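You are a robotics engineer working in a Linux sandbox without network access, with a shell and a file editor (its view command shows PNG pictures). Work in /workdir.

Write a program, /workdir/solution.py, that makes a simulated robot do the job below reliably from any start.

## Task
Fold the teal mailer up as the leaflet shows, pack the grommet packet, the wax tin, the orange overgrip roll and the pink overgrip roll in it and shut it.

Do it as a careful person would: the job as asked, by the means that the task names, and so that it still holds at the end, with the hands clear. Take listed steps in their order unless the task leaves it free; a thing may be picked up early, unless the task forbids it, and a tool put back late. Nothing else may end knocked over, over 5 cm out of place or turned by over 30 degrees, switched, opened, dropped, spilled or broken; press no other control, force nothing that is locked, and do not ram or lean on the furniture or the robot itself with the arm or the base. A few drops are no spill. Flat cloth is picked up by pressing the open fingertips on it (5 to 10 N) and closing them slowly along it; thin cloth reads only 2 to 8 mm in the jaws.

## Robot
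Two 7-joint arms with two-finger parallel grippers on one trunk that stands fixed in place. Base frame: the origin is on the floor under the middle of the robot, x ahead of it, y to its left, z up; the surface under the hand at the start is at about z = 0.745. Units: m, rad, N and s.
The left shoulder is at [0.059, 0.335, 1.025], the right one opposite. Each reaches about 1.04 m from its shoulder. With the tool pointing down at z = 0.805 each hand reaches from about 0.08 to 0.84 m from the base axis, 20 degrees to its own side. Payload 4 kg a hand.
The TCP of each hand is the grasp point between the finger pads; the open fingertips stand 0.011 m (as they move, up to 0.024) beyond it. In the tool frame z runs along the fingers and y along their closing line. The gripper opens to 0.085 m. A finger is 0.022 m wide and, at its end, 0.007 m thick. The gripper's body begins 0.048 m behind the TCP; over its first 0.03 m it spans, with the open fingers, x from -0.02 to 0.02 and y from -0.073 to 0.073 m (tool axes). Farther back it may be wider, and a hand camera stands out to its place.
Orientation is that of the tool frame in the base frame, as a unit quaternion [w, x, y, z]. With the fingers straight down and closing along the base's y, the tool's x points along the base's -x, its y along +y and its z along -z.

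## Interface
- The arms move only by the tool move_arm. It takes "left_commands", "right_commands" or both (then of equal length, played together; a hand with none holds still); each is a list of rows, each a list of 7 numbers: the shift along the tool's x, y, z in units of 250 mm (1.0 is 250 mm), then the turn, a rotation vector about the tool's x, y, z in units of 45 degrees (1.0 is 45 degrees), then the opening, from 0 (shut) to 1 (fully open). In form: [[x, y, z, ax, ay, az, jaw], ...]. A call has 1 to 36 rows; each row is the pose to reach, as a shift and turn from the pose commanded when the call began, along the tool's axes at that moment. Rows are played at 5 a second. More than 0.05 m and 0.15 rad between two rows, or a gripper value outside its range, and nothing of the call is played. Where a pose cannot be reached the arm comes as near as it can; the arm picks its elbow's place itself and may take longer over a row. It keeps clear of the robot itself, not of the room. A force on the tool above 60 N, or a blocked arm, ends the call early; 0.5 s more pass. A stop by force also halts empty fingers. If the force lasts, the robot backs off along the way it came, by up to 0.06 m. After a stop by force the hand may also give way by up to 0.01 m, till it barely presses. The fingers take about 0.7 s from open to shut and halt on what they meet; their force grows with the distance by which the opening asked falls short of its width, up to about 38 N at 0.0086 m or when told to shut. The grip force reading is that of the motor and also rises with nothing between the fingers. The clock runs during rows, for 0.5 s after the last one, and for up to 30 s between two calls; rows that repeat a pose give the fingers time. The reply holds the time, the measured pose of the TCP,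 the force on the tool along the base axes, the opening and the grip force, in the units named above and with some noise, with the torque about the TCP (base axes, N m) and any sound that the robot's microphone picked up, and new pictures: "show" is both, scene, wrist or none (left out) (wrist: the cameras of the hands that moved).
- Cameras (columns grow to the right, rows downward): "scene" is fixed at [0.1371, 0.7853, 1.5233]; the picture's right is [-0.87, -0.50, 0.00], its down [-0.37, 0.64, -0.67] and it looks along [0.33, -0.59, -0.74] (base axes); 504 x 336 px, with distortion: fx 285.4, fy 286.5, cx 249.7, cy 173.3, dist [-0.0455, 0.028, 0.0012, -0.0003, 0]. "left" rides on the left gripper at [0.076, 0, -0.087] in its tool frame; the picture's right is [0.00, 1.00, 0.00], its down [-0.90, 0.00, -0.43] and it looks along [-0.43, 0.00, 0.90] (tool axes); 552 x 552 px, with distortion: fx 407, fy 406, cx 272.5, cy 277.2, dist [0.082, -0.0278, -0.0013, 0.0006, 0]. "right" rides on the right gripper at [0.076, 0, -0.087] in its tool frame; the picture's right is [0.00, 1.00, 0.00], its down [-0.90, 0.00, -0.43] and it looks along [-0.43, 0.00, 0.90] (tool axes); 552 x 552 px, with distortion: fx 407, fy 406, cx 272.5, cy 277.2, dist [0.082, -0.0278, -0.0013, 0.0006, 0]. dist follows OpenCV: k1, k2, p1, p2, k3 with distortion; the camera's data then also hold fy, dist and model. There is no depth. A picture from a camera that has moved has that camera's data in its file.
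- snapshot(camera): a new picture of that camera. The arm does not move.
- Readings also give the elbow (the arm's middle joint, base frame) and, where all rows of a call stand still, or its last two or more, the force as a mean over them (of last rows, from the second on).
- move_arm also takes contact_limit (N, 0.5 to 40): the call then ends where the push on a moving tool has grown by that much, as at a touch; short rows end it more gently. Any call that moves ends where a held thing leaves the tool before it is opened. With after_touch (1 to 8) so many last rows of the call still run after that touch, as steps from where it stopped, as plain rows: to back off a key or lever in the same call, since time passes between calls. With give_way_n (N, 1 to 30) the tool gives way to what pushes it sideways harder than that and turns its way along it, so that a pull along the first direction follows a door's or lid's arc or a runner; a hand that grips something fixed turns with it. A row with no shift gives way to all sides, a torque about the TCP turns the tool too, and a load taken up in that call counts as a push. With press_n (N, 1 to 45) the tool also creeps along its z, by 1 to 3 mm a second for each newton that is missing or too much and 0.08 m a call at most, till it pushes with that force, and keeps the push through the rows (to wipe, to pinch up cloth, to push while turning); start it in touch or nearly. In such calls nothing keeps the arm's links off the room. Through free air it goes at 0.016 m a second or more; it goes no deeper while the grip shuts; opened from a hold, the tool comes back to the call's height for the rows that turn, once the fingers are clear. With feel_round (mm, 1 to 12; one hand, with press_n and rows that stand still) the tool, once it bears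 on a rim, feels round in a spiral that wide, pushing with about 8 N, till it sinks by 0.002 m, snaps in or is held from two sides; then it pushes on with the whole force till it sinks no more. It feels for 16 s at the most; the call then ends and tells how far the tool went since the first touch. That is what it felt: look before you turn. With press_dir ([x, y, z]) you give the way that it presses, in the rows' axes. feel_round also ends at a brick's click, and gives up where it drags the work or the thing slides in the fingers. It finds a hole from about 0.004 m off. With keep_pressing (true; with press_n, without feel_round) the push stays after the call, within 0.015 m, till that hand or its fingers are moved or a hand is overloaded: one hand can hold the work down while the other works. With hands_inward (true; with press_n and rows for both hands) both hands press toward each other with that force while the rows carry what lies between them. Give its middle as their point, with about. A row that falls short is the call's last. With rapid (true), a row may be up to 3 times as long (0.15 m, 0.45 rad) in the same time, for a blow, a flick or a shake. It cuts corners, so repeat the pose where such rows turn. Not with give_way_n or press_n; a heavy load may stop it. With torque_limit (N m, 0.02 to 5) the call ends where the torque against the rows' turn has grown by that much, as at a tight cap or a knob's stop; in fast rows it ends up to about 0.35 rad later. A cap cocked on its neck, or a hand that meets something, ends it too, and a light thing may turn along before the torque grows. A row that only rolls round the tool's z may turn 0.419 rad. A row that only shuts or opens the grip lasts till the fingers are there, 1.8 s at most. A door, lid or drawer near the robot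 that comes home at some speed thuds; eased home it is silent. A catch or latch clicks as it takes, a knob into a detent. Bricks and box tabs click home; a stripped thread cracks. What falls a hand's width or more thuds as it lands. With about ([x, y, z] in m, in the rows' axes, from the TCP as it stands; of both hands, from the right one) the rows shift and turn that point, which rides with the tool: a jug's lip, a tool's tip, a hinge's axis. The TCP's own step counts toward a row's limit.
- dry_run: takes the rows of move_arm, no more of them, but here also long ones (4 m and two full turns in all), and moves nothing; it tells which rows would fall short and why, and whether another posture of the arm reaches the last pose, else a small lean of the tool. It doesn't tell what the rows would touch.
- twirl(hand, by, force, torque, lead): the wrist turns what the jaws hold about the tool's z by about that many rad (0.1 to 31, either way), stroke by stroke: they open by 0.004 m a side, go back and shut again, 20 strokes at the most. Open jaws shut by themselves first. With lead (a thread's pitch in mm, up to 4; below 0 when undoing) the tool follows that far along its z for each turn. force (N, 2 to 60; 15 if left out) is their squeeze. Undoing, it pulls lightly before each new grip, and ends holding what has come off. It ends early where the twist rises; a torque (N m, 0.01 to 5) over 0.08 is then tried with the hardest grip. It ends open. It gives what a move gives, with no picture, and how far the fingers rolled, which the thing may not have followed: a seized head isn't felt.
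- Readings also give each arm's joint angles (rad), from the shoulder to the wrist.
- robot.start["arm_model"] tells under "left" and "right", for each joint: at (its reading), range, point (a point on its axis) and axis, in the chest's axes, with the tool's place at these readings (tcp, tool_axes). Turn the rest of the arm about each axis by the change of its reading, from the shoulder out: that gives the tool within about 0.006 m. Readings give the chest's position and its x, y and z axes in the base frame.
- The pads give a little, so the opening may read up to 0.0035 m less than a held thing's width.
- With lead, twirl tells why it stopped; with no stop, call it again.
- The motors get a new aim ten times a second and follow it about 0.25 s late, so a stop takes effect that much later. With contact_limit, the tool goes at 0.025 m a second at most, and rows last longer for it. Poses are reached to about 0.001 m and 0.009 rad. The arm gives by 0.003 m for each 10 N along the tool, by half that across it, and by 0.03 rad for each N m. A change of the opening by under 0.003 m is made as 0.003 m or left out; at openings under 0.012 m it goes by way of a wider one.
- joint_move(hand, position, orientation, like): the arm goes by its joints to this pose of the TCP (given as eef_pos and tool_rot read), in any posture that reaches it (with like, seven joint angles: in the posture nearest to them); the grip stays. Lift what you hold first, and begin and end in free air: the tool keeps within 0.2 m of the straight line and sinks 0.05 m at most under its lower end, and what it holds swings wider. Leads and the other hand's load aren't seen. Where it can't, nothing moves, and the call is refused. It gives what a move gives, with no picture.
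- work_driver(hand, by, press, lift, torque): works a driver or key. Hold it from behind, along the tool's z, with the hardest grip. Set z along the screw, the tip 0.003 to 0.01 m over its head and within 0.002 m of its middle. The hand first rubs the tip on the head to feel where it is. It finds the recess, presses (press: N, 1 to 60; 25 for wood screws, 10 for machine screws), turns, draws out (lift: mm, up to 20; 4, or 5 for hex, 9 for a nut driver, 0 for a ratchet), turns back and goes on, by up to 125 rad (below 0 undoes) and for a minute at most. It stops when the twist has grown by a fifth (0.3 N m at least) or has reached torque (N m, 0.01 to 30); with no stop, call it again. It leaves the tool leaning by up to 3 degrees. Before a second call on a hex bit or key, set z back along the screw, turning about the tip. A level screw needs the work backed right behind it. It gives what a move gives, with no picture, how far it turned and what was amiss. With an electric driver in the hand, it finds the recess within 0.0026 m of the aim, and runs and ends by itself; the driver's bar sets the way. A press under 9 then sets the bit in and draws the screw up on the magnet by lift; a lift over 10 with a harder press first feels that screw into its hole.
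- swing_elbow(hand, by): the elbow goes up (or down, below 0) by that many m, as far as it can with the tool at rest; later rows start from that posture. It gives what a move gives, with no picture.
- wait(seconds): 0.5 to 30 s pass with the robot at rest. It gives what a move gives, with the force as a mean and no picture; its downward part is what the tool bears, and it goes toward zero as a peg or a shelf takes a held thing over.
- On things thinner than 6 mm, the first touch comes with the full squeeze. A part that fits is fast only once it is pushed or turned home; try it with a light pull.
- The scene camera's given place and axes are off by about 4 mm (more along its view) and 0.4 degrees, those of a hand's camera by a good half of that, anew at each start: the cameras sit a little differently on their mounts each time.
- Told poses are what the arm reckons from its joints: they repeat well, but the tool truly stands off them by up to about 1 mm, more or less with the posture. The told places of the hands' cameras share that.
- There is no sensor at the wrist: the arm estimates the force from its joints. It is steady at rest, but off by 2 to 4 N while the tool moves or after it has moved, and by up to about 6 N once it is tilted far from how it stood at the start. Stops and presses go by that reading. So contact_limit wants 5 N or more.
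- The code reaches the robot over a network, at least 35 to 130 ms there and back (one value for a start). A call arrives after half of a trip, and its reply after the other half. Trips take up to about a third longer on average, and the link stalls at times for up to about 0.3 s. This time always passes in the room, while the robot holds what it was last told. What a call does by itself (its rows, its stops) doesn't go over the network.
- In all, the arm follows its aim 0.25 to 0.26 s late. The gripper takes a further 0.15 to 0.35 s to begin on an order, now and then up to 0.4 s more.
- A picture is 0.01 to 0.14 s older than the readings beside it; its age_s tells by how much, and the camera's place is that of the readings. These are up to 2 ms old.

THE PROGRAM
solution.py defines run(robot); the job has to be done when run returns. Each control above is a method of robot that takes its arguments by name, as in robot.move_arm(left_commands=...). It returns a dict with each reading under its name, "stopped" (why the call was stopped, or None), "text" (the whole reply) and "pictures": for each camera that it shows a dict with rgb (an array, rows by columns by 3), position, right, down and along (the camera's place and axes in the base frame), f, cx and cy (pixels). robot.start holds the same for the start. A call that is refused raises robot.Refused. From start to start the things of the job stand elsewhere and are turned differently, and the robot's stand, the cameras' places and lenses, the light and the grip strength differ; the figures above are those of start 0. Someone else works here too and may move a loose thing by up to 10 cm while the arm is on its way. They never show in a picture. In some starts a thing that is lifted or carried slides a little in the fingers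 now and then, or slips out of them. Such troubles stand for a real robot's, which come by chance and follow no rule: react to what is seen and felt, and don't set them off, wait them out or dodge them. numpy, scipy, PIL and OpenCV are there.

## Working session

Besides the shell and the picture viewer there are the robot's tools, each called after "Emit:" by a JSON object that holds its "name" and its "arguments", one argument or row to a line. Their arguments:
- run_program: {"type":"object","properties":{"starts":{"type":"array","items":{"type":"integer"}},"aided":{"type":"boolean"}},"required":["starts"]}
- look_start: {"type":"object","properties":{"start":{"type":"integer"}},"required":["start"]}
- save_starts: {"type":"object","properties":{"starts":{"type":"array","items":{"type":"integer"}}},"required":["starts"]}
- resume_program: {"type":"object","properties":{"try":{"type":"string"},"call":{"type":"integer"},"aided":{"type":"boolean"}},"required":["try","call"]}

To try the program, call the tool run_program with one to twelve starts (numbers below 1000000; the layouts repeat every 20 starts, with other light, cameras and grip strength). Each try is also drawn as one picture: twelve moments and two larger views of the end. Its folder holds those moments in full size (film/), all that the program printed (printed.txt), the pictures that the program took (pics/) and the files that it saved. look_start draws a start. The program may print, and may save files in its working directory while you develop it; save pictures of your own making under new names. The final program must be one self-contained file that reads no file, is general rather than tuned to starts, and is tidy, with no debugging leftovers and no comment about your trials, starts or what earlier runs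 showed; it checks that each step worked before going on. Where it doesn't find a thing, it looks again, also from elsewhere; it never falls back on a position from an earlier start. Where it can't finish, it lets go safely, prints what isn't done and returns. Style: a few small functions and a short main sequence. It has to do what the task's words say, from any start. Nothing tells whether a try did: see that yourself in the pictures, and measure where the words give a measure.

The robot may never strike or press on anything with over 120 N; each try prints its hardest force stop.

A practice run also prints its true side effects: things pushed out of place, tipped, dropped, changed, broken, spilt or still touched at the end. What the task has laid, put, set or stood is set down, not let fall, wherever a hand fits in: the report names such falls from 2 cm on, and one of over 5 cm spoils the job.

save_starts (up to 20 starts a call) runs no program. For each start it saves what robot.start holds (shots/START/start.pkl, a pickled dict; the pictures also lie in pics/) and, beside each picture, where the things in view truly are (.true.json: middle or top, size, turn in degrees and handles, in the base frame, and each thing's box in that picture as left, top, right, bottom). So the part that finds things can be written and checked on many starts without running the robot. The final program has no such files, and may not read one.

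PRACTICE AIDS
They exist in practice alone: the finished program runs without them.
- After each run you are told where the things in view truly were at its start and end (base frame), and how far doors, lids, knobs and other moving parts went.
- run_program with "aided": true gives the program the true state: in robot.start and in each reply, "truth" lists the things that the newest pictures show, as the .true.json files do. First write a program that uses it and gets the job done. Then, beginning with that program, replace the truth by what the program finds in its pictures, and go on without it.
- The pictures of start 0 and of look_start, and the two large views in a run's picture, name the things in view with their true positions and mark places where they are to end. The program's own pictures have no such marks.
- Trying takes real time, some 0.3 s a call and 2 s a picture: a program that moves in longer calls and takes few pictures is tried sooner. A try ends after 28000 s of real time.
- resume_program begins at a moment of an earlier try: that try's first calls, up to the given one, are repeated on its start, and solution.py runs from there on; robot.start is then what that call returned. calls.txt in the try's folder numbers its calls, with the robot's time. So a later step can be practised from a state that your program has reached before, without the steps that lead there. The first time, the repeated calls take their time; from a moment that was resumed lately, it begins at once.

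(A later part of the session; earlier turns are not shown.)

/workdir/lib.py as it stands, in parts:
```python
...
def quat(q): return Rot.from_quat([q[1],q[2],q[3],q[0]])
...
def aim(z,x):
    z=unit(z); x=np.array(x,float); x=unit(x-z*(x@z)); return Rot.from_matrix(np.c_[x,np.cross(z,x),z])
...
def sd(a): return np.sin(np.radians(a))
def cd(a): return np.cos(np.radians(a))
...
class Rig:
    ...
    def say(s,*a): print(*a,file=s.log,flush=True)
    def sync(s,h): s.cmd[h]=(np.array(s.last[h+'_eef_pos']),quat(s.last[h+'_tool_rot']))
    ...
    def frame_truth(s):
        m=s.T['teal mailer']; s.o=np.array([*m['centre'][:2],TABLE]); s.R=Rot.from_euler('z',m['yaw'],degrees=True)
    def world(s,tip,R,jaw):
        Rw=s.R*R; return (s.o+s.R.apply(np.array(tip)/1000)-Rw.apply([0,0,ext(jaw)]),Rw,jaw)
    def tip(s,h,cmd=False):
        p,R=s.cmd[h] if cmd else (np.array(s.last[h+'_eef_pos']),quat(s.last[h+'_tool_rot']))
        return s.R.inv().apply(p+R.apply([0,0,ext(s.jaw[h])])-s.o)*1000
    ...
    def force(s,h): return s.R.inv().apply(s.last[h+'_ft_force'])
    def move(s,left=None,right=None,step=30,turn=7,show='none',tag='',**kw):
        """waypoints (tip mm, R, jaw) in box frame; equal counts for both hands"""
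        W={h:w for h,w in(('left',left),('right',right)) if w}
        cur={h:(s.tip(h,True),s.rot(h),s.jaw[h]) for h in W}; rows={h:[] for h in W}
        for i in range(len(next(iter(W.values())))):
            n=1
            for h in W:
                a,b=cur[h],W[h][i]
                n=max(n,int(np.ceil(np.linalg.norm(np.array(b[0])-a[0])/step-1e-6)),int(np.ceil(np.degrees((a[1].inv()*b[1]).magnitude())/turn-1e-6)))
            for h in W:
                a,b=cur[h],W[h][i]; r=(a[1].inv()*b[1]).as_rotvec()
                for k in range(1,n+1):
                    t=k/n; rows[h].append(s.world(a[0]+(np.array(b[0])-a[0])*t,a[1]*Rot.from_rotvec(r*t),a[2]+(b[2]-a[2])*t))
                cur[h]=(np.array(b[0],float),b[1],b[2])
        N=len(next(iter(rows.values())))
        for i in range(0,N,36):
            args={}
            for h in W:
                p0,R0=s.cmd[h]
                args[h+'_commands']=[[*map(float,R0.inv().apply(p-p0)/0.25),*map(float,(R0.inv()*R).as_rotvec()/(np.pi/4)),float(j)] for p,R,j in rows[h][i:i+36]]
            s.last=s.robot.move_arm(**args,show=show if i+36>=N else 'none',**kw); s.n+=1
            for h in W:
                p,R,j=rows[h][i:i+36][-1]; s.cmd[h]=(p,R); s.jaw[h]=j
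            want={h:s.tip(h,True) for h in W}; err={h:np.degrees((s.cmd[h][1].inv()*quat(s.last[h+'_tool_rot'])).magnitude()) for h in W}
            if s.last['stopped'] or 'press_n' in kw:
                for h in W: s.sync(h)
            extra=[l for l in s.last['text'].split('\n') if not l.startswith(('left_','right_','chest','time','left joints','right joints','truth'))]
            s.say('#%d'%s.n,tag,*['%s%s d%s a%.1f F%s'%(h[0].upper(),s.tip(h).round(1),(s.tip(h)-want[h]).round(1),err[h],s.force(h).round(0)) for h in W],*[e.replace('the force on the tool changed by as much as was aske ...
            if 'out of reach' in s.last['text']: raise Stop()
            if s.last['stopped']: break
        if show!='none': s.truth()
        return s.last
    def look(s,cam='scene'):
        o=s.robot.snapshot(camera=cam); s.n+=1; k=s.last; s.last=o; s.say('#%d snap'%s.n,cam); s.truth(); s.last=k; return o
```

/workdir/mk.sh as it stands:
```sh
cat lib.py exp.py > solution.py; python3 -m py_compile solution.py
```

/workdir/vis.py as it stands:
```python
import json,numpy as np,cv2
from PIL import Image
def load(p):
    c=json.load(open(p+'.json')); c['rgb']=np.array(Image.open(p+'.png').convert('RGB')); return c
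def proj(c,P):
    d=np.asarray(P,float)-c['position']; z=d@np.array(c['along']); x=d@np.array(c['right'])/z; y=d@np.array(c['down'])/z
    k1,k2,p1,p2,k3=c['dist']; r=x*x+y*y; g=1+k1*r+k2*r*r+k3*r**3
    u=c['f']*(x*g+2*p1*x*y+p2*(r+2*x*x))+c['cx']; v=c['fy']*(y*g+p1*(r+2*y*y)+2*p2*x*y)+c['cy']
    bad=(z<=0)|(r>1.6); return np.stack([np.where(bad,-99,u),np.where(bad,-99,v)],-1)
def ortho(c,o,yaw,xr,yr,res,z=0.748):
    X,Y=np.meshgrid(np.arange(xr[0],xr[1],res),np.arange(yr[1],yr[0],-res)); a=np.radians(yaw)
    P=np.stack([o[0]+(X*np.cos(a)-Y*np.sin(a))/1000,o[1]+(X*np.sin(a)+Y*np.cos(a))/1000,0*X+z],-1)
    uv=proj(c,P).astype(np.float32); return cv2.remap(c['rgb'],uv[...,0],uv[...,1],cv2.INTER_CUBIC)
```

View /workdir/v/a.png

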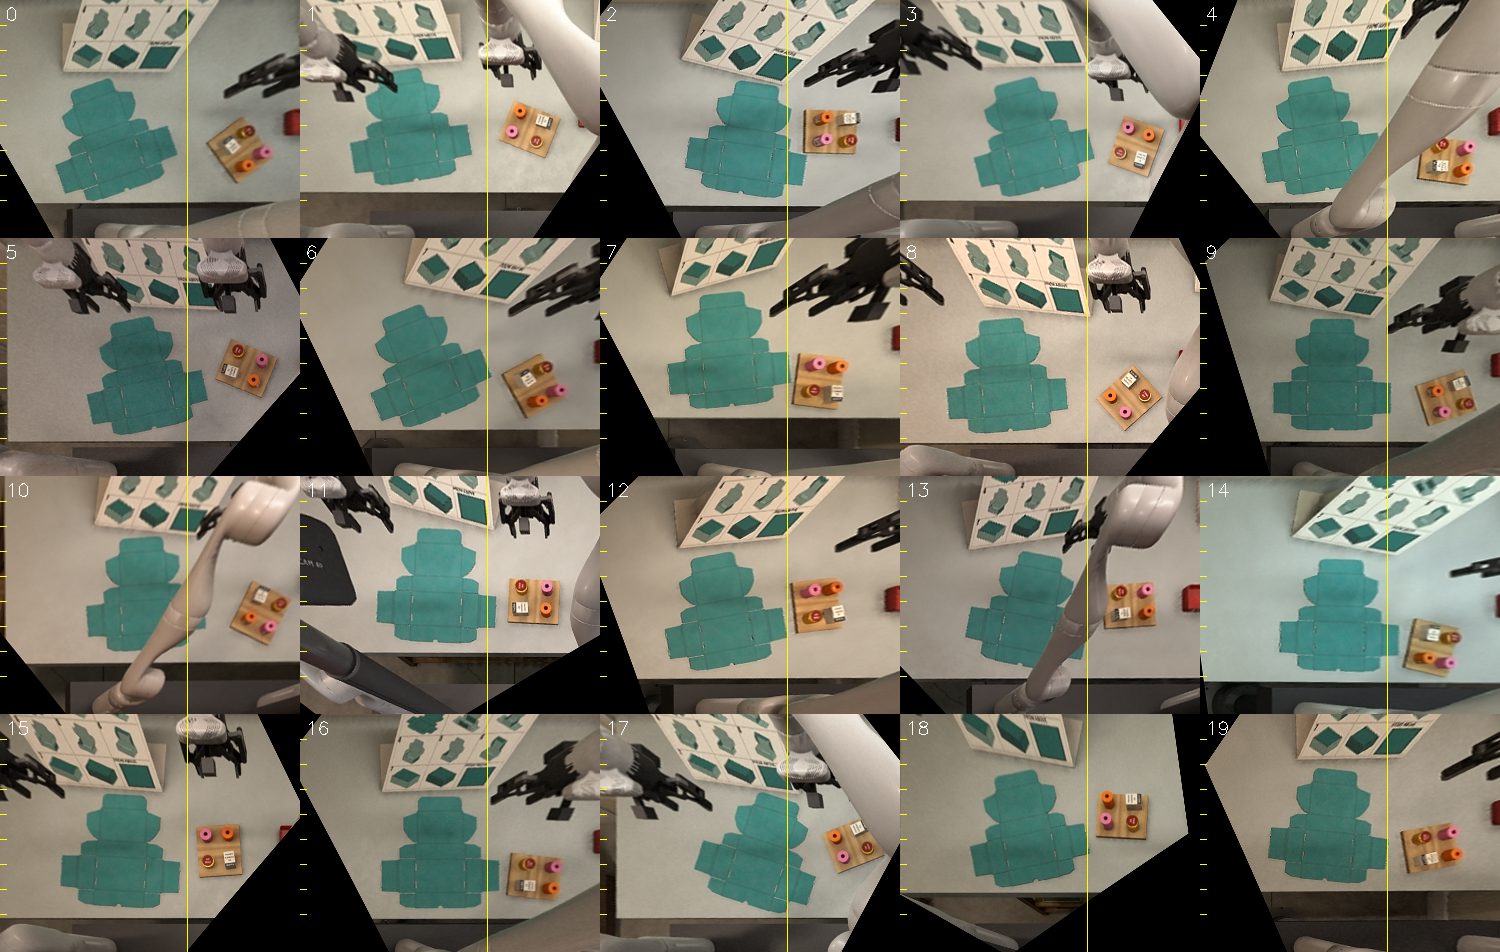

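View /workdir/v/b.png

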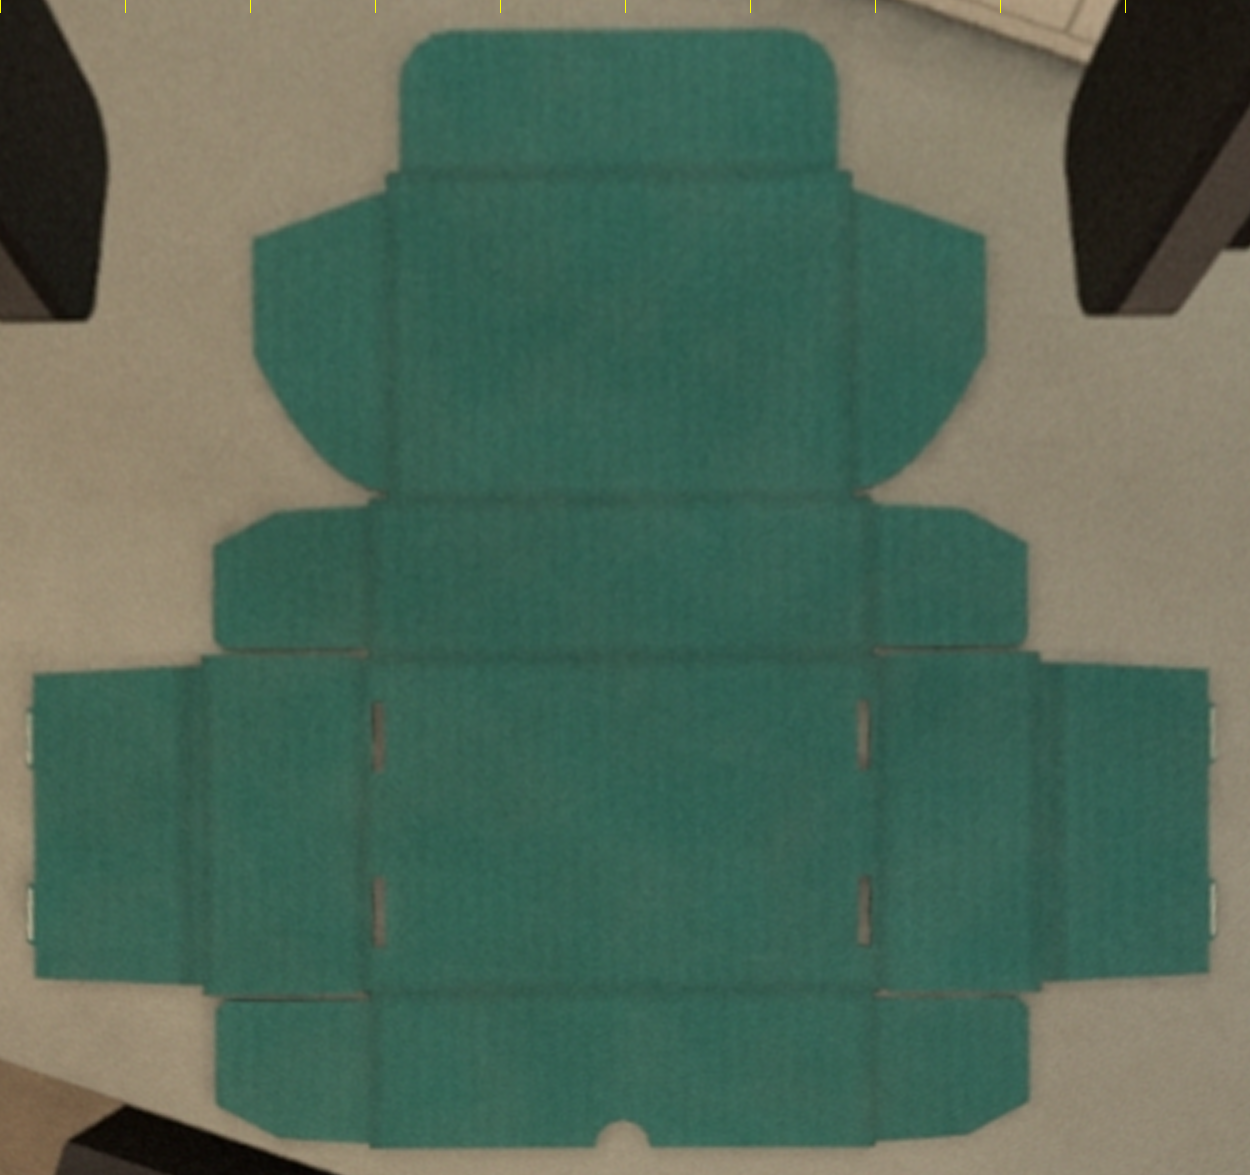

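```bash
cd /workdir
cat > kin.py <<'E'
import numpy as np,pickle
from scipy.spatial.transform import Rotation as Rot
S=pickle.load(open('/workdir/shots/0/start.pkl','rb'))
def rm(a,t):
    K=np.array([[0,-a[2],a[1]],[a[2],0,-a[0]],[-a[1],a[0],0]]); return np.eye(3)+np.sin(t)*K+(1-np.cos(t))*K@K
class Arm:
    def __init__(s,h):
        m=S['arm_model'][h]; c=np.array(S['chest position']); s.h=h
        s.q0=np.array(m['at']); s.lim=np.array(m['range']); s.P=np.array(m['point'])+c; s.A=np.array(m['axis']); s.A/=np.linalg.norm(s.A,axis=1)[:,None]
        s.t=np.array(m['tcp'])+c; s.R=Rot.from_matrix(np.array(m['tool_axes']).T).as_matrix()
    def fk(s,q):
        R=np.eye(3); t=np.zeros(3); P=[];A=[]
        for i in range(7):
            P.append(R@s.P[i]+t); A.append(R@s.A[i]); r=rm(s.A[i],q[i]-s.q0[i]); t=t+R@(s.P[i]-r@s.P[i]); R=R@r
        return R@s.t+t,R@s.R,np.array(P),np.array(A)
    def ik(s,q,p,R,n=40,gain=0.15):
        q=q.copy(); mid=s.lim.mean(1); half=(s.lim[:,1]-s.lim[:,0])/2
        for it in range(n):
            t,Rt,P,A=s.fk(q); e=np.r_[p-t,0.3*Rot.from_matrix(R@Rt.T).as_rotvec()]
            if it>3 and np.linalg.norm(e)<1e-4: break
            J=np.vstack([np.cross(A,t-P).T,0.3*A.T]); W=np.ones(7)
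            for k in range(2):
                Jw=J*W; Ji=Jw.T@np.linalg.inv(Jw@Jw.T+1e-4*np.eye(6)); dq=Ji@e
                if it<3:
                    u=(q-mid)/half; dq+=(np.eye(7)-Ji@Jw)@(-gain*np.sign(u)*np.clip(np.abs(u)-0.75,0,1)*4*W)
                out=((q+dq<s.lim[:,0])|(q+dq>s.lim[:,1]))
                if not out.any(): break
                W[out]=1e-3
            q=np.clip(q+dq*min(1,0.3/np.abs(dq).max()),s.lim[:,0],s.lim[:,1])
        t,Rt,P,A=s.fk(q); return q,np.linalg.norm(p-t),Rot.from_matrix(R@Rt.T).magnitude()
    def follow(s,q,p,R):
        t,Rt,_,_=s.fk(q); r=Rot.from_matrix(Rt.T@R).as_rotvec(); n=int(max(np.linalg.norm(p-t)/0.04,np.linalg.norm(r)/0.15))+1; w=0
        for k in range(1,n+1):
            q,e,a=s.ik(q,t+(p-t)*k/n,Rt@Rot.from_rotvec(r*k/n).as_matrix()); w=max(w,e+0.3*a)
        return q,w
ARM={h:Arm(h) for h in('left','right')}
if __name__=='__main__':
    a=ARM['left']
    for q,p,r in (([-0.253,0.281,-0.482,1.7,0.086,1.269,2.562],[0.4236,0.2725,1.0068],[-0.044,-0.165,0.985,-0.007]),([-0.023,0.539,-0.447,1.897,0.22,0.843,2.276],[0.4233,0.2019,0.8568],[-0.049,-0.166,0.985,-0.006])):
        print(a.fk(np.array(q))[0],p); print(a.follow(a.q0,np.array(p),Rot.from_quat(r[1:]+r[:1]).as_matrix()),q)
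E
python3 kin.py; grep -E "left_joint|left_eef|left_elbow" runs/002_start0/printed.txt | head -9
```

```text
[0.42346961 0.27250054 1.00701621] [0.4236, 0.2725, 1.0068]
(array([-0.32563597,  0.29699134, -0.58265878,  1.69762893,  0.119229  ,
        1.27176739,  2.52717617]), np.float64(2.2530366241117958e-07)) [-0.253, 0.281, -0.482, 1.7, 0.086, 1.269, 2.562]
[0.4231268  0.20190566 0.85657669] [0.4233, 0.2019, 0.8568]
(array([-0.08169107,  0.55681581, -0.53341096,  1.89556493,  0.28028603,
        0.85272054,  2.21849762]), np.float64(1.9212413923835304e-07)) [-0.023, 0.539, -0.447, 1.897, 0.22, 0.843, 2.276]
left_eef_pos: [0.4108, 0.3178, 1.1482]
left_joint angles: [-0.353, 0.284, -0.466, 1.253, 0.03, 1.843, 2.704]
left_elbow: [0.166, 0.3762, 1.429]
left_eef_pos: [0.612, 0.2998, 1.0219]
left_joint angles: [-0.276, 0.286, -0.445, 1.822, 0.398, 0.489, 2.733]
left_elbow: [0.1702, 0.3669, 1.4289]
left_eef_pos: [0.6944, 0.33, 0.9813]
left_joint angles: [-0.227, 0.475, -0.321, 1.738, 0.539, 0.291, 2.665]
left_elbow: [0.2441, 0.378, 1.4001]
```

```bash
cd /workdir
python3 - <<'E'
s=open('lib.py').read()
s=s.replace("""            if s.last['stopped'] or 'press_n' in kw:
                for h in W: s.sync(h)
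""","""            for h in W:
                if s.last['stopped'] or 'press_n' in kw: s.sync(h); s.known[h]=0
                elif free:
                    s.known[h]+=1; g=1/s.known[h]; p,R=s.cmd[h]
                    s.cmd[h]=(p+g*(np.array(s.last[h+'_eef_pos'])-p),R*Rot.from_rotvec(g*(R.inv()*quat(s.last[h+'_tool_rot'])).as_rotvec()))
""").replace("tag='',**kw","tag='',free=False,**kw").replace("s.T={}","s.T={}; s.known={'left':0,'right':0}")
s+='''    def down(s,h): return [float(v) for v in s.cmd[h][1].inv().apply([0,0,-1])]
    def hold(s,h,tip,R,jaw=0,n=45):
        s.move(**{h:[([tip[0],tip[1],tip[2]+4],R,jaw)]},step=8,free=True,tag='near')
        s.move(**{h:[([tip[0],tip[1],tip[2]+2],R,jaw)]*6},press_n=n,press_dir=s.down(h),keep_pressing=True,tag='hold')
    def ang(s,n): return s.T['teal mailer '+n]['now']
'''
open('lib.py','w').write(s)
E
cat > exp.py <<'E'
def main(robot):
    r=Rig(robot); r.o=np.array([0,0,0.]); 
    V=aim([0,0,-1],[-1,0,0]); V2=aim([0,0,-1],[0,1,0])
    Lc=aim([0,-cd(25),-sd(25)],[0,0,-1]); Lc2=aim([0,-cd(25),-sd(25)],[0,0,1])
    r.move(left=[([450,250,1000],aim([0,0,-1],[0,1,0]).__class__.from_euler('z',80,degrees=True)*V,1)],right=[([450,-150,930],V,1)],free=True)
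    r.move(left=[([450,130,1000],Lc,1)],right=[([450,-150,930],V,1)],free=True)
    Lc=aim([0,-cd(25),sd(-25)],[0,0,-1])
    for R,j in((V,1),(V,0),(V2,0),(V2,0.5),(V2,1)):
        r.move(left=[([450,130,1000],Lc,1)]*3,right=[([450,-150,930],R,j)]*3,free=True); r.look('left')
        r.say(r.last['right_eef_pos'],r.last['right_tool_rot'],r.last['right_grip_width'])
    # clearance between the hands
    r.move(left=[([450,150,950],aim([0,0,-1],[0,-1,0]),0),([450,150,950],V,0)],right=[([450,-150,950],V,0)]*2,free=True)
    def dry(h,p,R):
        p0,R0=r.cmd[h]; p,R,j=r.world(p,R,0); d=R0.inv().apply(p-p0); w=(R0.inv()*R).as_rotvec()
        o=robot.dry_run(**{h+'_commands':[[*map(float,d*k/30/.25),*map(float,w*k/30/(np.pi/4)),0.] for k in range(1,31)]}); r.say(o['text'][:500])
    dry('right',[450,150,950],V)
    r.move(left=[([450,150,950],aim([0,0,-1],[0,-1,0]),0)],right=[([450,-150,950],aim([0,0,-1],[-0.3,-1,0]),0)],free=True)
    dry('right',[450,150,950],aim([0,0,-1],[-0.3,-1,0]))
    r.move(left=[([450,150,950],V,0)],right=[([450,-150,950],V,0)],free=True)
    r.frame_truth(); V=aim([0,0,-1],[0,-1,0])
    r.move(left=[([0,0,30],V,1)],free=True)
    r.move(left=[([0,0,6],V,1)],free=True)
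    r.move(left=[([0,0,4],V,1)]*5,press_n=12,tag='press')
    z=r.tip('left')[2]
    r.move(left=[([-70,-40,z],Rot.from_euler('z',15,degrees=True)*V,1)],step=5,turn=2,press_n=12,tag='drag',show='scene')
    r.move(left=[([-70,-40,50],Rot.from_euler('z',15,degrees=True)*V,1)],free=True,show='scene')
E
sh mk.sh
```

```text
(no output)
```

Emit:
{"name": "run_program", "arguments": {
  "starts": [11],
  "aided": true
}}

```text
start 11: the program ran to its end; ended at 9 s after 2 calls; force stops 0; side effects: none; picture: runs/015_start11/film.png
truly, at the start (base frame, m): teal mailer middle [0.457, 0.202, 0.746], turned -92.0 degrees; grommet packet middle [0.446, -0.135, 0.765], turned 1.0 degrees; teal mailer inside top [0.461, 0.201, 0.748], turned -92.0 degrees; wax tin middle [0.529, -0.139, 0.764], turned -3.0 degrees; orange overgrip roll middle [0.441, -0.235, 0.767], turned -3.0 degrees; pink overgrip roll middle [0.525, -0.239, 0.767], turned 17.0 degrees; order board middle [0.485, -0.185, 0.749], turned -3.0 degrees; teal mailer back wall middle [0.555, 0.197, 0.746], turned to -0.0 degrees (shut 90.0, open 0.0); teal mailer left outer wall middle [0.462, 0.336, 0.746], turned to 0.0 degrees (shut 90.0, open 0.0); teal mailer left back ear middle [0.559, 0.327, 0.746], turned to 0.0 degrees (shut 90.0, open 0.0); teal mailer front wall middle [0.359, 0.206, 0.746], turned to 0.0 degrees (shut 90.0, open 0.0); teal mailer left wall top middle [0.464, 0.371, 0.746], turned to 0.0 degrees (shut 90.0, open 0.0); teal mailer lid middle [0.651, 0.193, 0.746], turned to 0.0 degrees (shut 90.0, open 0.0); teal mailer left front ear middle [0.365, 0.335, 0.746], turned to -0.0 degrees (shut 90.0, open 0.0); teal mailer right outer wall middle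 [0.451, 0.067, 0.746], turned to 0.0 degrees (shut 90.0, open 0.0); teal mailer right back ear middle [0.548, 0.068, 0.746], turned to 0.0 degrees (shut 90.0, open 0.0)
truly, at the end (base frame, m): teal mailer middle [0.457, 0.202, 0.746], turned -92.0 degrees; grommet packet middle [0.446, -0.135, 0.765], turned 1.0 degrees; teal mailer inside top [0.461, 0.201, 0.748], turned -92.0 degrees; wax tin middle [0.529, -0.139, 0.764], turned -3.0 degrees; orange overgrip roll middle [0.441, -0.235, 0.767], turned -3.0 degrees; pink overgrip roll middle [0.525, -0.239, 0.767], turned 17.0 degrees; order board middle [0.485, -0.185, 0.749], turned -3.0 degrees; teal mailer right inner wall middle [0.448, -0.002, 0.746], turned to 0.0 degrees (shut 90.0, open 0.0); teal mailer right wall top middle [0.449, 0.032, 0.746], turned to 0.0 degrees (shut 90.0, open 0.0); teal mailer right outer wall middle [0.451, 0.067, 0.746], turned to 0.0 degrees (shut 90.0, open 0.0); teal mailer front wall middle [0.359, 0.206, 0.746], turned to 0.0 degrees (shut 90.0, open 0.0); teal mailer right front ear middle [0.354, 0.076, 0.746], turned to -0.0 degrees (shut 90.0, open 0.0); teal mailer back wall middle [0.555, 0.197, 0.746], turned to -0.0 degrees (shut 90.0, open 0.0); teal mailer right back ear middle [0.548, 0.068, 0.746], turned to 0.0 degrees (shut 90.0, open 0.0); teal mailer left outer wall middle [0.462, 0.336, 0.746], turned to 0.0 degrees (shut 90.0, open 0.0); teal mailer left front ear middle [0.365, 0.335, 0.746], turned to -0.0 degrees (shut 90.0, open 0.0)
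truly, parts that move: teal mailer back wall turns from 90 (shut) to 0 (open) degrees: -0 at the start, -0 to -0 on the way, -0 at the end; teal mailer left outer wall turns from 90 (shut) to 0 (open) degrees: 0 at the start, 0 to 0 on the way, 0 at the end; teal mailer left back ear turns from 90 (shut) to 0 (open) degrees: 0 at the start, 0 to 0 on the way, 0 at the end; teal mailer front wall turns from 90 (shut) to 0 (open) degrees: 0 at the start, 0 to 0 on the way, 0 at the end; teal mailer left wall top turns from 90 (shut) to 0 (open) degrees: 0 at the start, 0 to 0 on the way, 0 at the end; teal mailer lid turns from 90 (shut) to 0 (open) degrees: 0 at the start, 0 to 0 on the way, 0 at the end; teal mailer left front ear turns from 90 (shut) to 0 (open) degrees: -0 at the start, -0 to -0 on the way, -0 at the end; teal mailer right outer wall turns from 90 (shut) to 0 (open) degrees: 0 at the start, 0 to 0 on the way, 0 at the end
STOP
```

```bash
cd /workdir; d=$(ls -d runs/* | tail -1); cat $d/log.txt | cut -c1-600 | grep -v TRUE; tail -3 $d/log.txt; ls $d/pics
```

```text
#1  L[449.7 249.4 999.9] d[-0.3 -0.6 -0.1] a0.2 F[ 1. -0. -1.] R[ 450.  -150.   930.1] d[ 0.  -0.   0.1] a0.2 F[-1.  0.  1.]
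#2  L[ 448.7  136.8 1001.4] d[-1.3  6.8  1.4] a9.6 F[-3. -0. -2.] R[ 450.1 -150.   930.3] d[ 0.1 -0.   0.3] a0.4 F[-2.  1.  1.] left hand out of reach, approached as far as the arm can: row 24 (row 24: joint 3, 7 at its end (1 is at the shoulder); short by 0.002 m and 0.052 rad)
   TRUE ([0.457, 0.202, 0.746], -92.0, 0) 
#1  L[449.7 249.4 999.9] d[-0.3 -0.6 -0.1] a0.2 F[ 1. -0. -1.] R[ 450.  -150.   930.1] d[ 0.  -0.   0.1] a0.2 F[-1.  0.  1.]
#2  L[ 448.7  136.8 1001.4] d[-1.3  6.8  1.4] a9.6 F[-3. -0. -2.] R[ 450.1 -150.   930.3] d[ 0.1 -0.   0.3] a0.4 F[-2.  1.  1.] left hand out of reach, approached as far as the arm can: row 24 (row 24: joint 3, 7 at its end (1 is at the shoulder); short by 0.002 m and 0.052 rad)
000_left.json
000_left.png
000_right.json
000_right.png
000_scene.json
000_scene.png
```

```bash
cd /workdir; ls; cat lib.py; cat exp.py; cat kin.py; cat mk.sh
```

```text
__pycache__
exp.py
kin.py
lib.py
mk.sh
pics
runs
shots
solution.py
start0
tab.py
v
vis.py
import numpy as np, pickle, time
from scipy.spatial.transform import Rotation as Rot
from PIL import Image
TABLE=0.745
np.set_printoptions(suppress=True)
def quat(q): return Rot.from_quat([q[1],q[2],q[3],q[0]])
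def unit(v): v=np.array(v,float); return v/np.linalg.norm(v)
def aim(z,x):
    z=unit(z); x=np.array(x,float); x=unit(x-z*(x@z)); return Rot.from_matrix(np.c_[x,np.cross(z,x),z])
def ext(jaw): return 0.011+np.sqrt(0.05715**2-(jaw*0.0425-0.0049)**2)-0.0439+0.0009*jaw
def sd(a): return np.sin(np.radians(a))
def cd(a): return np.cos(np.radians(a))
SH={'outer wall':'O','wall top':'T','inner wall':'I','back ear':'be','front ear':'fe','lid wing':'W','back wall':'B','front wall':'F','tuck flap':'K','lid':'L'}
class Stop(Exception): pass
def run(robot):
    try: main(robot)
    except Stop: print('STOP')
class Rig:
    def __init__(s,robot):
        s.robot=robot; s.last=robot.start; s.cmd={}; s.n=0; s.log=open('log.txt','w'); s.T={}; s.known={'left':0,'right':0}
        for h in('left','right'):
            s.sync(h); 
        s.jaw={h:min(1,s.last[h+'_grip_width']/0.085) for h in('left','right')}
        s.o=np.array([0,0,TABLE]); s.R=Rot.identity(); s.truth()
    def say(s,*a): print(*a,file=s.log,flush=True)
    def sync(s,h): s.cmd[h]=(np.array(s.last[h+'_eef_pos']),quat(s.last[h+'_tool_rot']))
    def truth(s):
        t=s.last.get('truth')
        if not t: return
        if isinstance(t,dict): t=t['things']
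        out=[]
        for x in t:
            s.T[x['name']]=x
            if 'now' in x:
                n=x['name'].replace('teal mailer ','')
                side=n[0] if n.startswith(('left','right')) else ''
                if abs(x['now'])>0.5: out.append(side+SH[n.replace('left ','').replace('right ','')]+'=%.1f'%x['now'])
        m=s.T.get('teal mailer')
        s.say('   TRUE',m and (m['centre'],m['yaw'],m['tilt']),' '.join(sorted(set(out))))
    def frame_truth(s):
        m=s.T['teal mailer']; s.o=np.array([*m['centre'][:2],TABLE]); s.R=Rot.from_euler('z',m['yaw'],degrees=True)
    def world(s,tip,R,jaw):
        Rw=s.R*R; return (s.o+s.R.apply(np.array(tip)/1000)-Rw.apply([0,0,ext(jaw)]),Rw,jaw)
    def tip(s,h,cmd=False):
        p,R=s.cmd[h] if cmd else (np.array(s.last[h+'_eef_pos']),quat(s.last[h+'_tool_rot']))
        return s.R.inv().apply(p+R.apply([0,0,ext(s.jaw[h])])-s.o)*1000
    def rot(s,h): return s.R.inv()*s.cmd[h][1]
    def force(s,h): return s.R.inv().apply(s.last[h+'_ft_force'])
    def move(s,left=None,right=None,step=30,turn=7,show='none',tag='',free=False,**kw):
        """waypoints (tip mm, R, jaw) in box frame; equal counts for both hands"""
        W={h:w for h,w in(('left',left),('right',right)) if w}
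        cur={h:(s.tip(h,True),s.rot(h),s.jaw[h]) for h in W}; rows={h:[] for h in W}
        for i in range(len(next(iter(W.values())))):
            n=1
            for h in W:
                a,b=cur[h],W[h][i]
                n=max(n,int(np.ceil(np.linalg.norm(np.array(b[0])-a[0])/step-1e-6)),int(np.ceil(np.degrees((a[1].inv()*b[1]).magnitude())/turn-1e-6)))
            for h in W:
                a,b=cur[h],W[h][i]; r=(a[1].inv()*b[1]).as_rotvec()
                for k in range(1,n+1):
                    t=k/n; rows[h].append(s.world(a[0]+(np.array(b[0])-a[0])*t,a[1]*Rot.from_rotvec(r*t),a[2]+(b[2]-a[2])*t))
                cur[h]=(np.array(b[0],float),b[1],b[2])
        N=len(next(iter(rows.values())))
        for i in range(0,N,36):
            args={}
            for h in W:
                p0,R0=s.cmd[h]
                args[h+'_commands']=[[*map(float,R0.inv().apply(p-p0)/0.25),*map(float,(R0.inv()*R).as_rotvec()/(np.pi/4)),float(j)] for p,R,j in rows[h][i:i+36]]
            s.last=s.robot.move_arm(**args,show=show if i+36>=N else 'none',**kw); s.n+=1
            for h in W:
                p,R,j=rows[h][i:i+36][-1]; s.cmd[h]=(p,R); s.jaw[h]=j
            want={h:s.tip(h,True) for h in W}; err={h:np.degrees((s.cmd[h][1].inv()*quat(s.last[h+'_tool_rot'])).magnitude()) for h in W}
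            for h in W:
                if s.last['stopped'] or 'press_n' in kw: s.sync(h); s.known[h]=0
                elif free:
                    s.known[h]+=1; g=1/s.known[h]; p,R=s.cmd[h]
                    s.cmd[h]=(p+g*(np.array(s.last[h+'_eef_pos'])-p),R*Rot.from_rotvec(g*(R.inv()*quat(s.last[h+'_tool_rot'])).as_rotvec()))
            extra=[l for l in s.last['text'].split('\n') if not l.startswith(('left_','right_','chest','time','left joints','right joints','truth'))]
            s.say('#%d'%s.n,tag,*['%s%s d%s a%.1f F%s'%(h[0].upper(),s.tip(h).round(1),(s.tip(h)-want[h]).round(1),err[h],s.force(h).round(0)) for h in W],*[e.replace('the force on the tool changed by as much as was asked; the commanded pose now lies on the row\'s line, as far along as the tool got','touch')[:200] for e in extra])
            if 'out of reach' in s.last['text']: raise Stop()
            if s.last['stopped']: break
        if show!='none': s.truth()
        return s.last
    def look(s,cam='scene'):
        o=s.robot.snapshot(camera=cam); s.n+=1; k=s.last; s.last=o; s.say('#%d snap'%s.n,cam); s.truth(); s.last=k; return o
    def down(s,h): return [float(v) for v in s.cmd[h][1].inv().apply([0,0,-1])]
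    def hold(s,h,tip,R,jaw=0,n=45):
        s.move(**{h:[([tip[0],tip[1],tip[2]+4],R,jaw)]},step=8,free=True,tag='near')
        s.move(**{h:[([tip[0],tip[1],tip[2]+2],R,jaw)]*6},press_n=n,press_dir=s.down(h),keep_pressing=True,tag='hold')
    def ang(s,n): return s.T['teal mailer '+n]['now']
def main(robot):
    r=Rig(robot); r.o=np.array([0,0,0.]); 
    V=aim([0,0,-1],[-1,0,0]); V2=aim([0,0,-1],[0,1,0])
    Lc=aim([0,-cd(25),-sd(25)],[0,0,-1]); Lc2=aim([0,-cd(25),-sd(25)],[0,0,1])
    r.move(left=[([450,250,1000],aim([0,0,-1],[0,1,0]).__class__.from_euler('z',80,degrees=True)*V,1)],right=[([450,-150,930],V,1)],free=True)
    r.move(left=[([450,130,1000],Lc,1)],right=[([450,-150,930],V,1)],free=True)
    Lc=aim([0,-cd(25),sd(-25)],[0,0,-1])
    for R,j in((V,1),(V,0),(V2,0),(V2,0.5),(V2,1)):
        r.move(left=[([450,130,1000],Lc,1)]*3,right=[([450,-150,930],R,j)]*3,free=True); r.look('left')
        r.say(r.last['right_eef_pos'],r.last['right_tool_rot'],r.last['right_grip_width'])
    # clearance between the hands
    r.move(left=[([450,150,950],aim([0,0,-1],[0,-1,0]),0),([450,150,950],V,0)],right=[([450,-150,950],V,0)]*2,free=True)
    def dry(h,p,R):
        p0,R0=r.cmd[h]; p,R,j=r.world(p,R,0); d=R0.inv().apply(p-p0); w=(R0.inv()*R).as_rotvec()
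        o=robot.dry_run(**{h+'_commands':[[*map(float,d*k/30/.25),*map(float,w*k/30/(np.pi/4)),0.] for k in range(1,31)]}); r.say(o['text'][:500])
    dry('right',[450,150,950],V)
    r.move(left=[([450,150,950],aim([0,0,-1],[0,-1,0]),0)],right=[([450,-150,950],aim([0,0,-1],[-0.3,-1,0]),0)],free=True)
    dry('right',[450,150,950],aim([0,0,-1],[-0.3,-1,0]))
    r.move(left=[([450,150,950],V,0)],right=[([450,-150,950],V,0)],free=True)
    r.frame_truth(); V=aim([0,0,-1],[0,-1,0])
    r.move(left=[([0,0,30],V,1)],free=True)
    r.move(left=[([0,0,6],V,1)],free=True)
    r.move(left=[([0,0,4],V,1)]*5,press_n=12,tag='press')
    z=r.tip('left')[2]
    r.move(left=[([-70,-40,z],Rot.from_euler('z',15,degrees=True)*V,1)],step=5,turn=2,press_n=12,tag='drag',show='scene')
    r.move(left=[([-70,-40,50],Rot.from_euler('z',15,degrees=True)*V,1)],free=True,show='scene')
import numpy as np,pickle
from scipy.spatial.transform import Rotation as Rot
S=pickle.load(open('/workdir/shots/0/start.pkl','rb'))
def rm(a,t):
    K=np.array([[0,-a[2],a[1]],[a[2],0,-a[0]],[-a[1],a[0],0]]); return np.eye(3)+np.sin(t)*K+(1-np.cos(t))*K@K
class Arm:
    def __init__(s,h):
        m=S['arm_model'][h]; c=np.array(S['chest position']); s.h=h
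        s.q0=np.array(m['at']); s.lim=np.array(m['range']); s.P=np.array(m['point'])+c; s.A=np.array(m['axis']); s.A/=np.linalg.norm(s.A,axis=1)[:,None]
        s.t=np.array(m['tcp'])+c; s.R=Rot.from_matrix(np.array(m['tool_axes']).T).as_matrix()
    def fk(s,q):
        R=np.eye(3); t=np.zeros(3); P=[];A=[]
        for i in range(7):
            P.append(R@s.P[i]+t); A.append(R@s.A[i]); r=rm(s.A[i],q[i]-s.q0[i]); t=t+R@(s.P[i]-r@s.P[i]); R=R@r
        return R@s.t+t,R@s.R,np.array(P),np.array(A)
    def ik(s,q,p,R,n=40,gain=0.15):
        q=q.copy(); mid=s.lim.mean(1); half=(s.lim[:,1]-s.lim[:,0])/2
        for it in range(n):
            t,Rt,P,A=s.fk(q); e=np.r_[p-t,0.3*Rot.from_matrix(R@Rt.T).as_rotvec()]
            if it>3 and np.linalg.norm(e)<1e-4: break
            J=np.vstack([np.cross(A,t-P).T,0.3*A.T]); W=np.ones(7)
            for k in range(2):
                Jw=J*W; Ji=Jw.T@np.linalg.inv(Jw@Jw.T+1e-4*np.eye(6)); dq=Ji@e
                if it<3:
                    u=(q-mid)/half; dq+=(np.eye(7)-Ji@Jw)@(-gain*np.sign(u)*np.clip(np.abs(u)-0.75,0,1)*4*W)
                out=((q+dq<s.lim[:,0])|(q+dq>s.lim[:,1]))
                if not out.any(): break
                W[out]=1e-3
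            q=np.clip(q+dq*min(1,0.3/np.abs(dq).max()),s.lim[:,0],s.lim[:,1])
        t,Rt,P,A=s.fk(q); return q,np.linalg.norm(p-t),Rot.from_matrix(R@Rt.T).magnitude()
    def follow(s,q,p,R):
        t,Rt,_,_=s.fk(q); r=Rot.from_matrix(Rt.T@R).as_rotvec(); n=int(max(np.linalg.norm(p-t)/0.04,np.linalg.norm(r)/0.15))+1; w=0
        for k in range(1,n+1):
            q,e,a=s.ik(q,t+(p-t)*k/n,Rt@Rot.from_rotvec(r*k/n).as_matrix()); w=max(w,e+0.3*a)
        return q,w
ARM={h:Arm(h) for h in('left','right')}
if __name__=='__main__':
    a=ARM['left']
    for q,p,r in (([-0.253,0.281,-0.482,1.7,0.086,1.269,2.562],[0.4236,0.2725,1.0068],[-0.044,-0.165,0.985,-0.007]),([-0.023,0.539,-0.447,1.897,0.22,0.843,2.276],[0.4233,0.2019,0.8568],[-0.049,-0.166,0.985,-0.006])):
        print(a.fk(np.array(q))[0],p); print(a.follow(a.q0,np.array(p),Rot.from_quat(r[1:]+r[:1]).as_matrix()),q)
cat lib.py exp.py > solution.py; python3 -m py_compile solution.py
```

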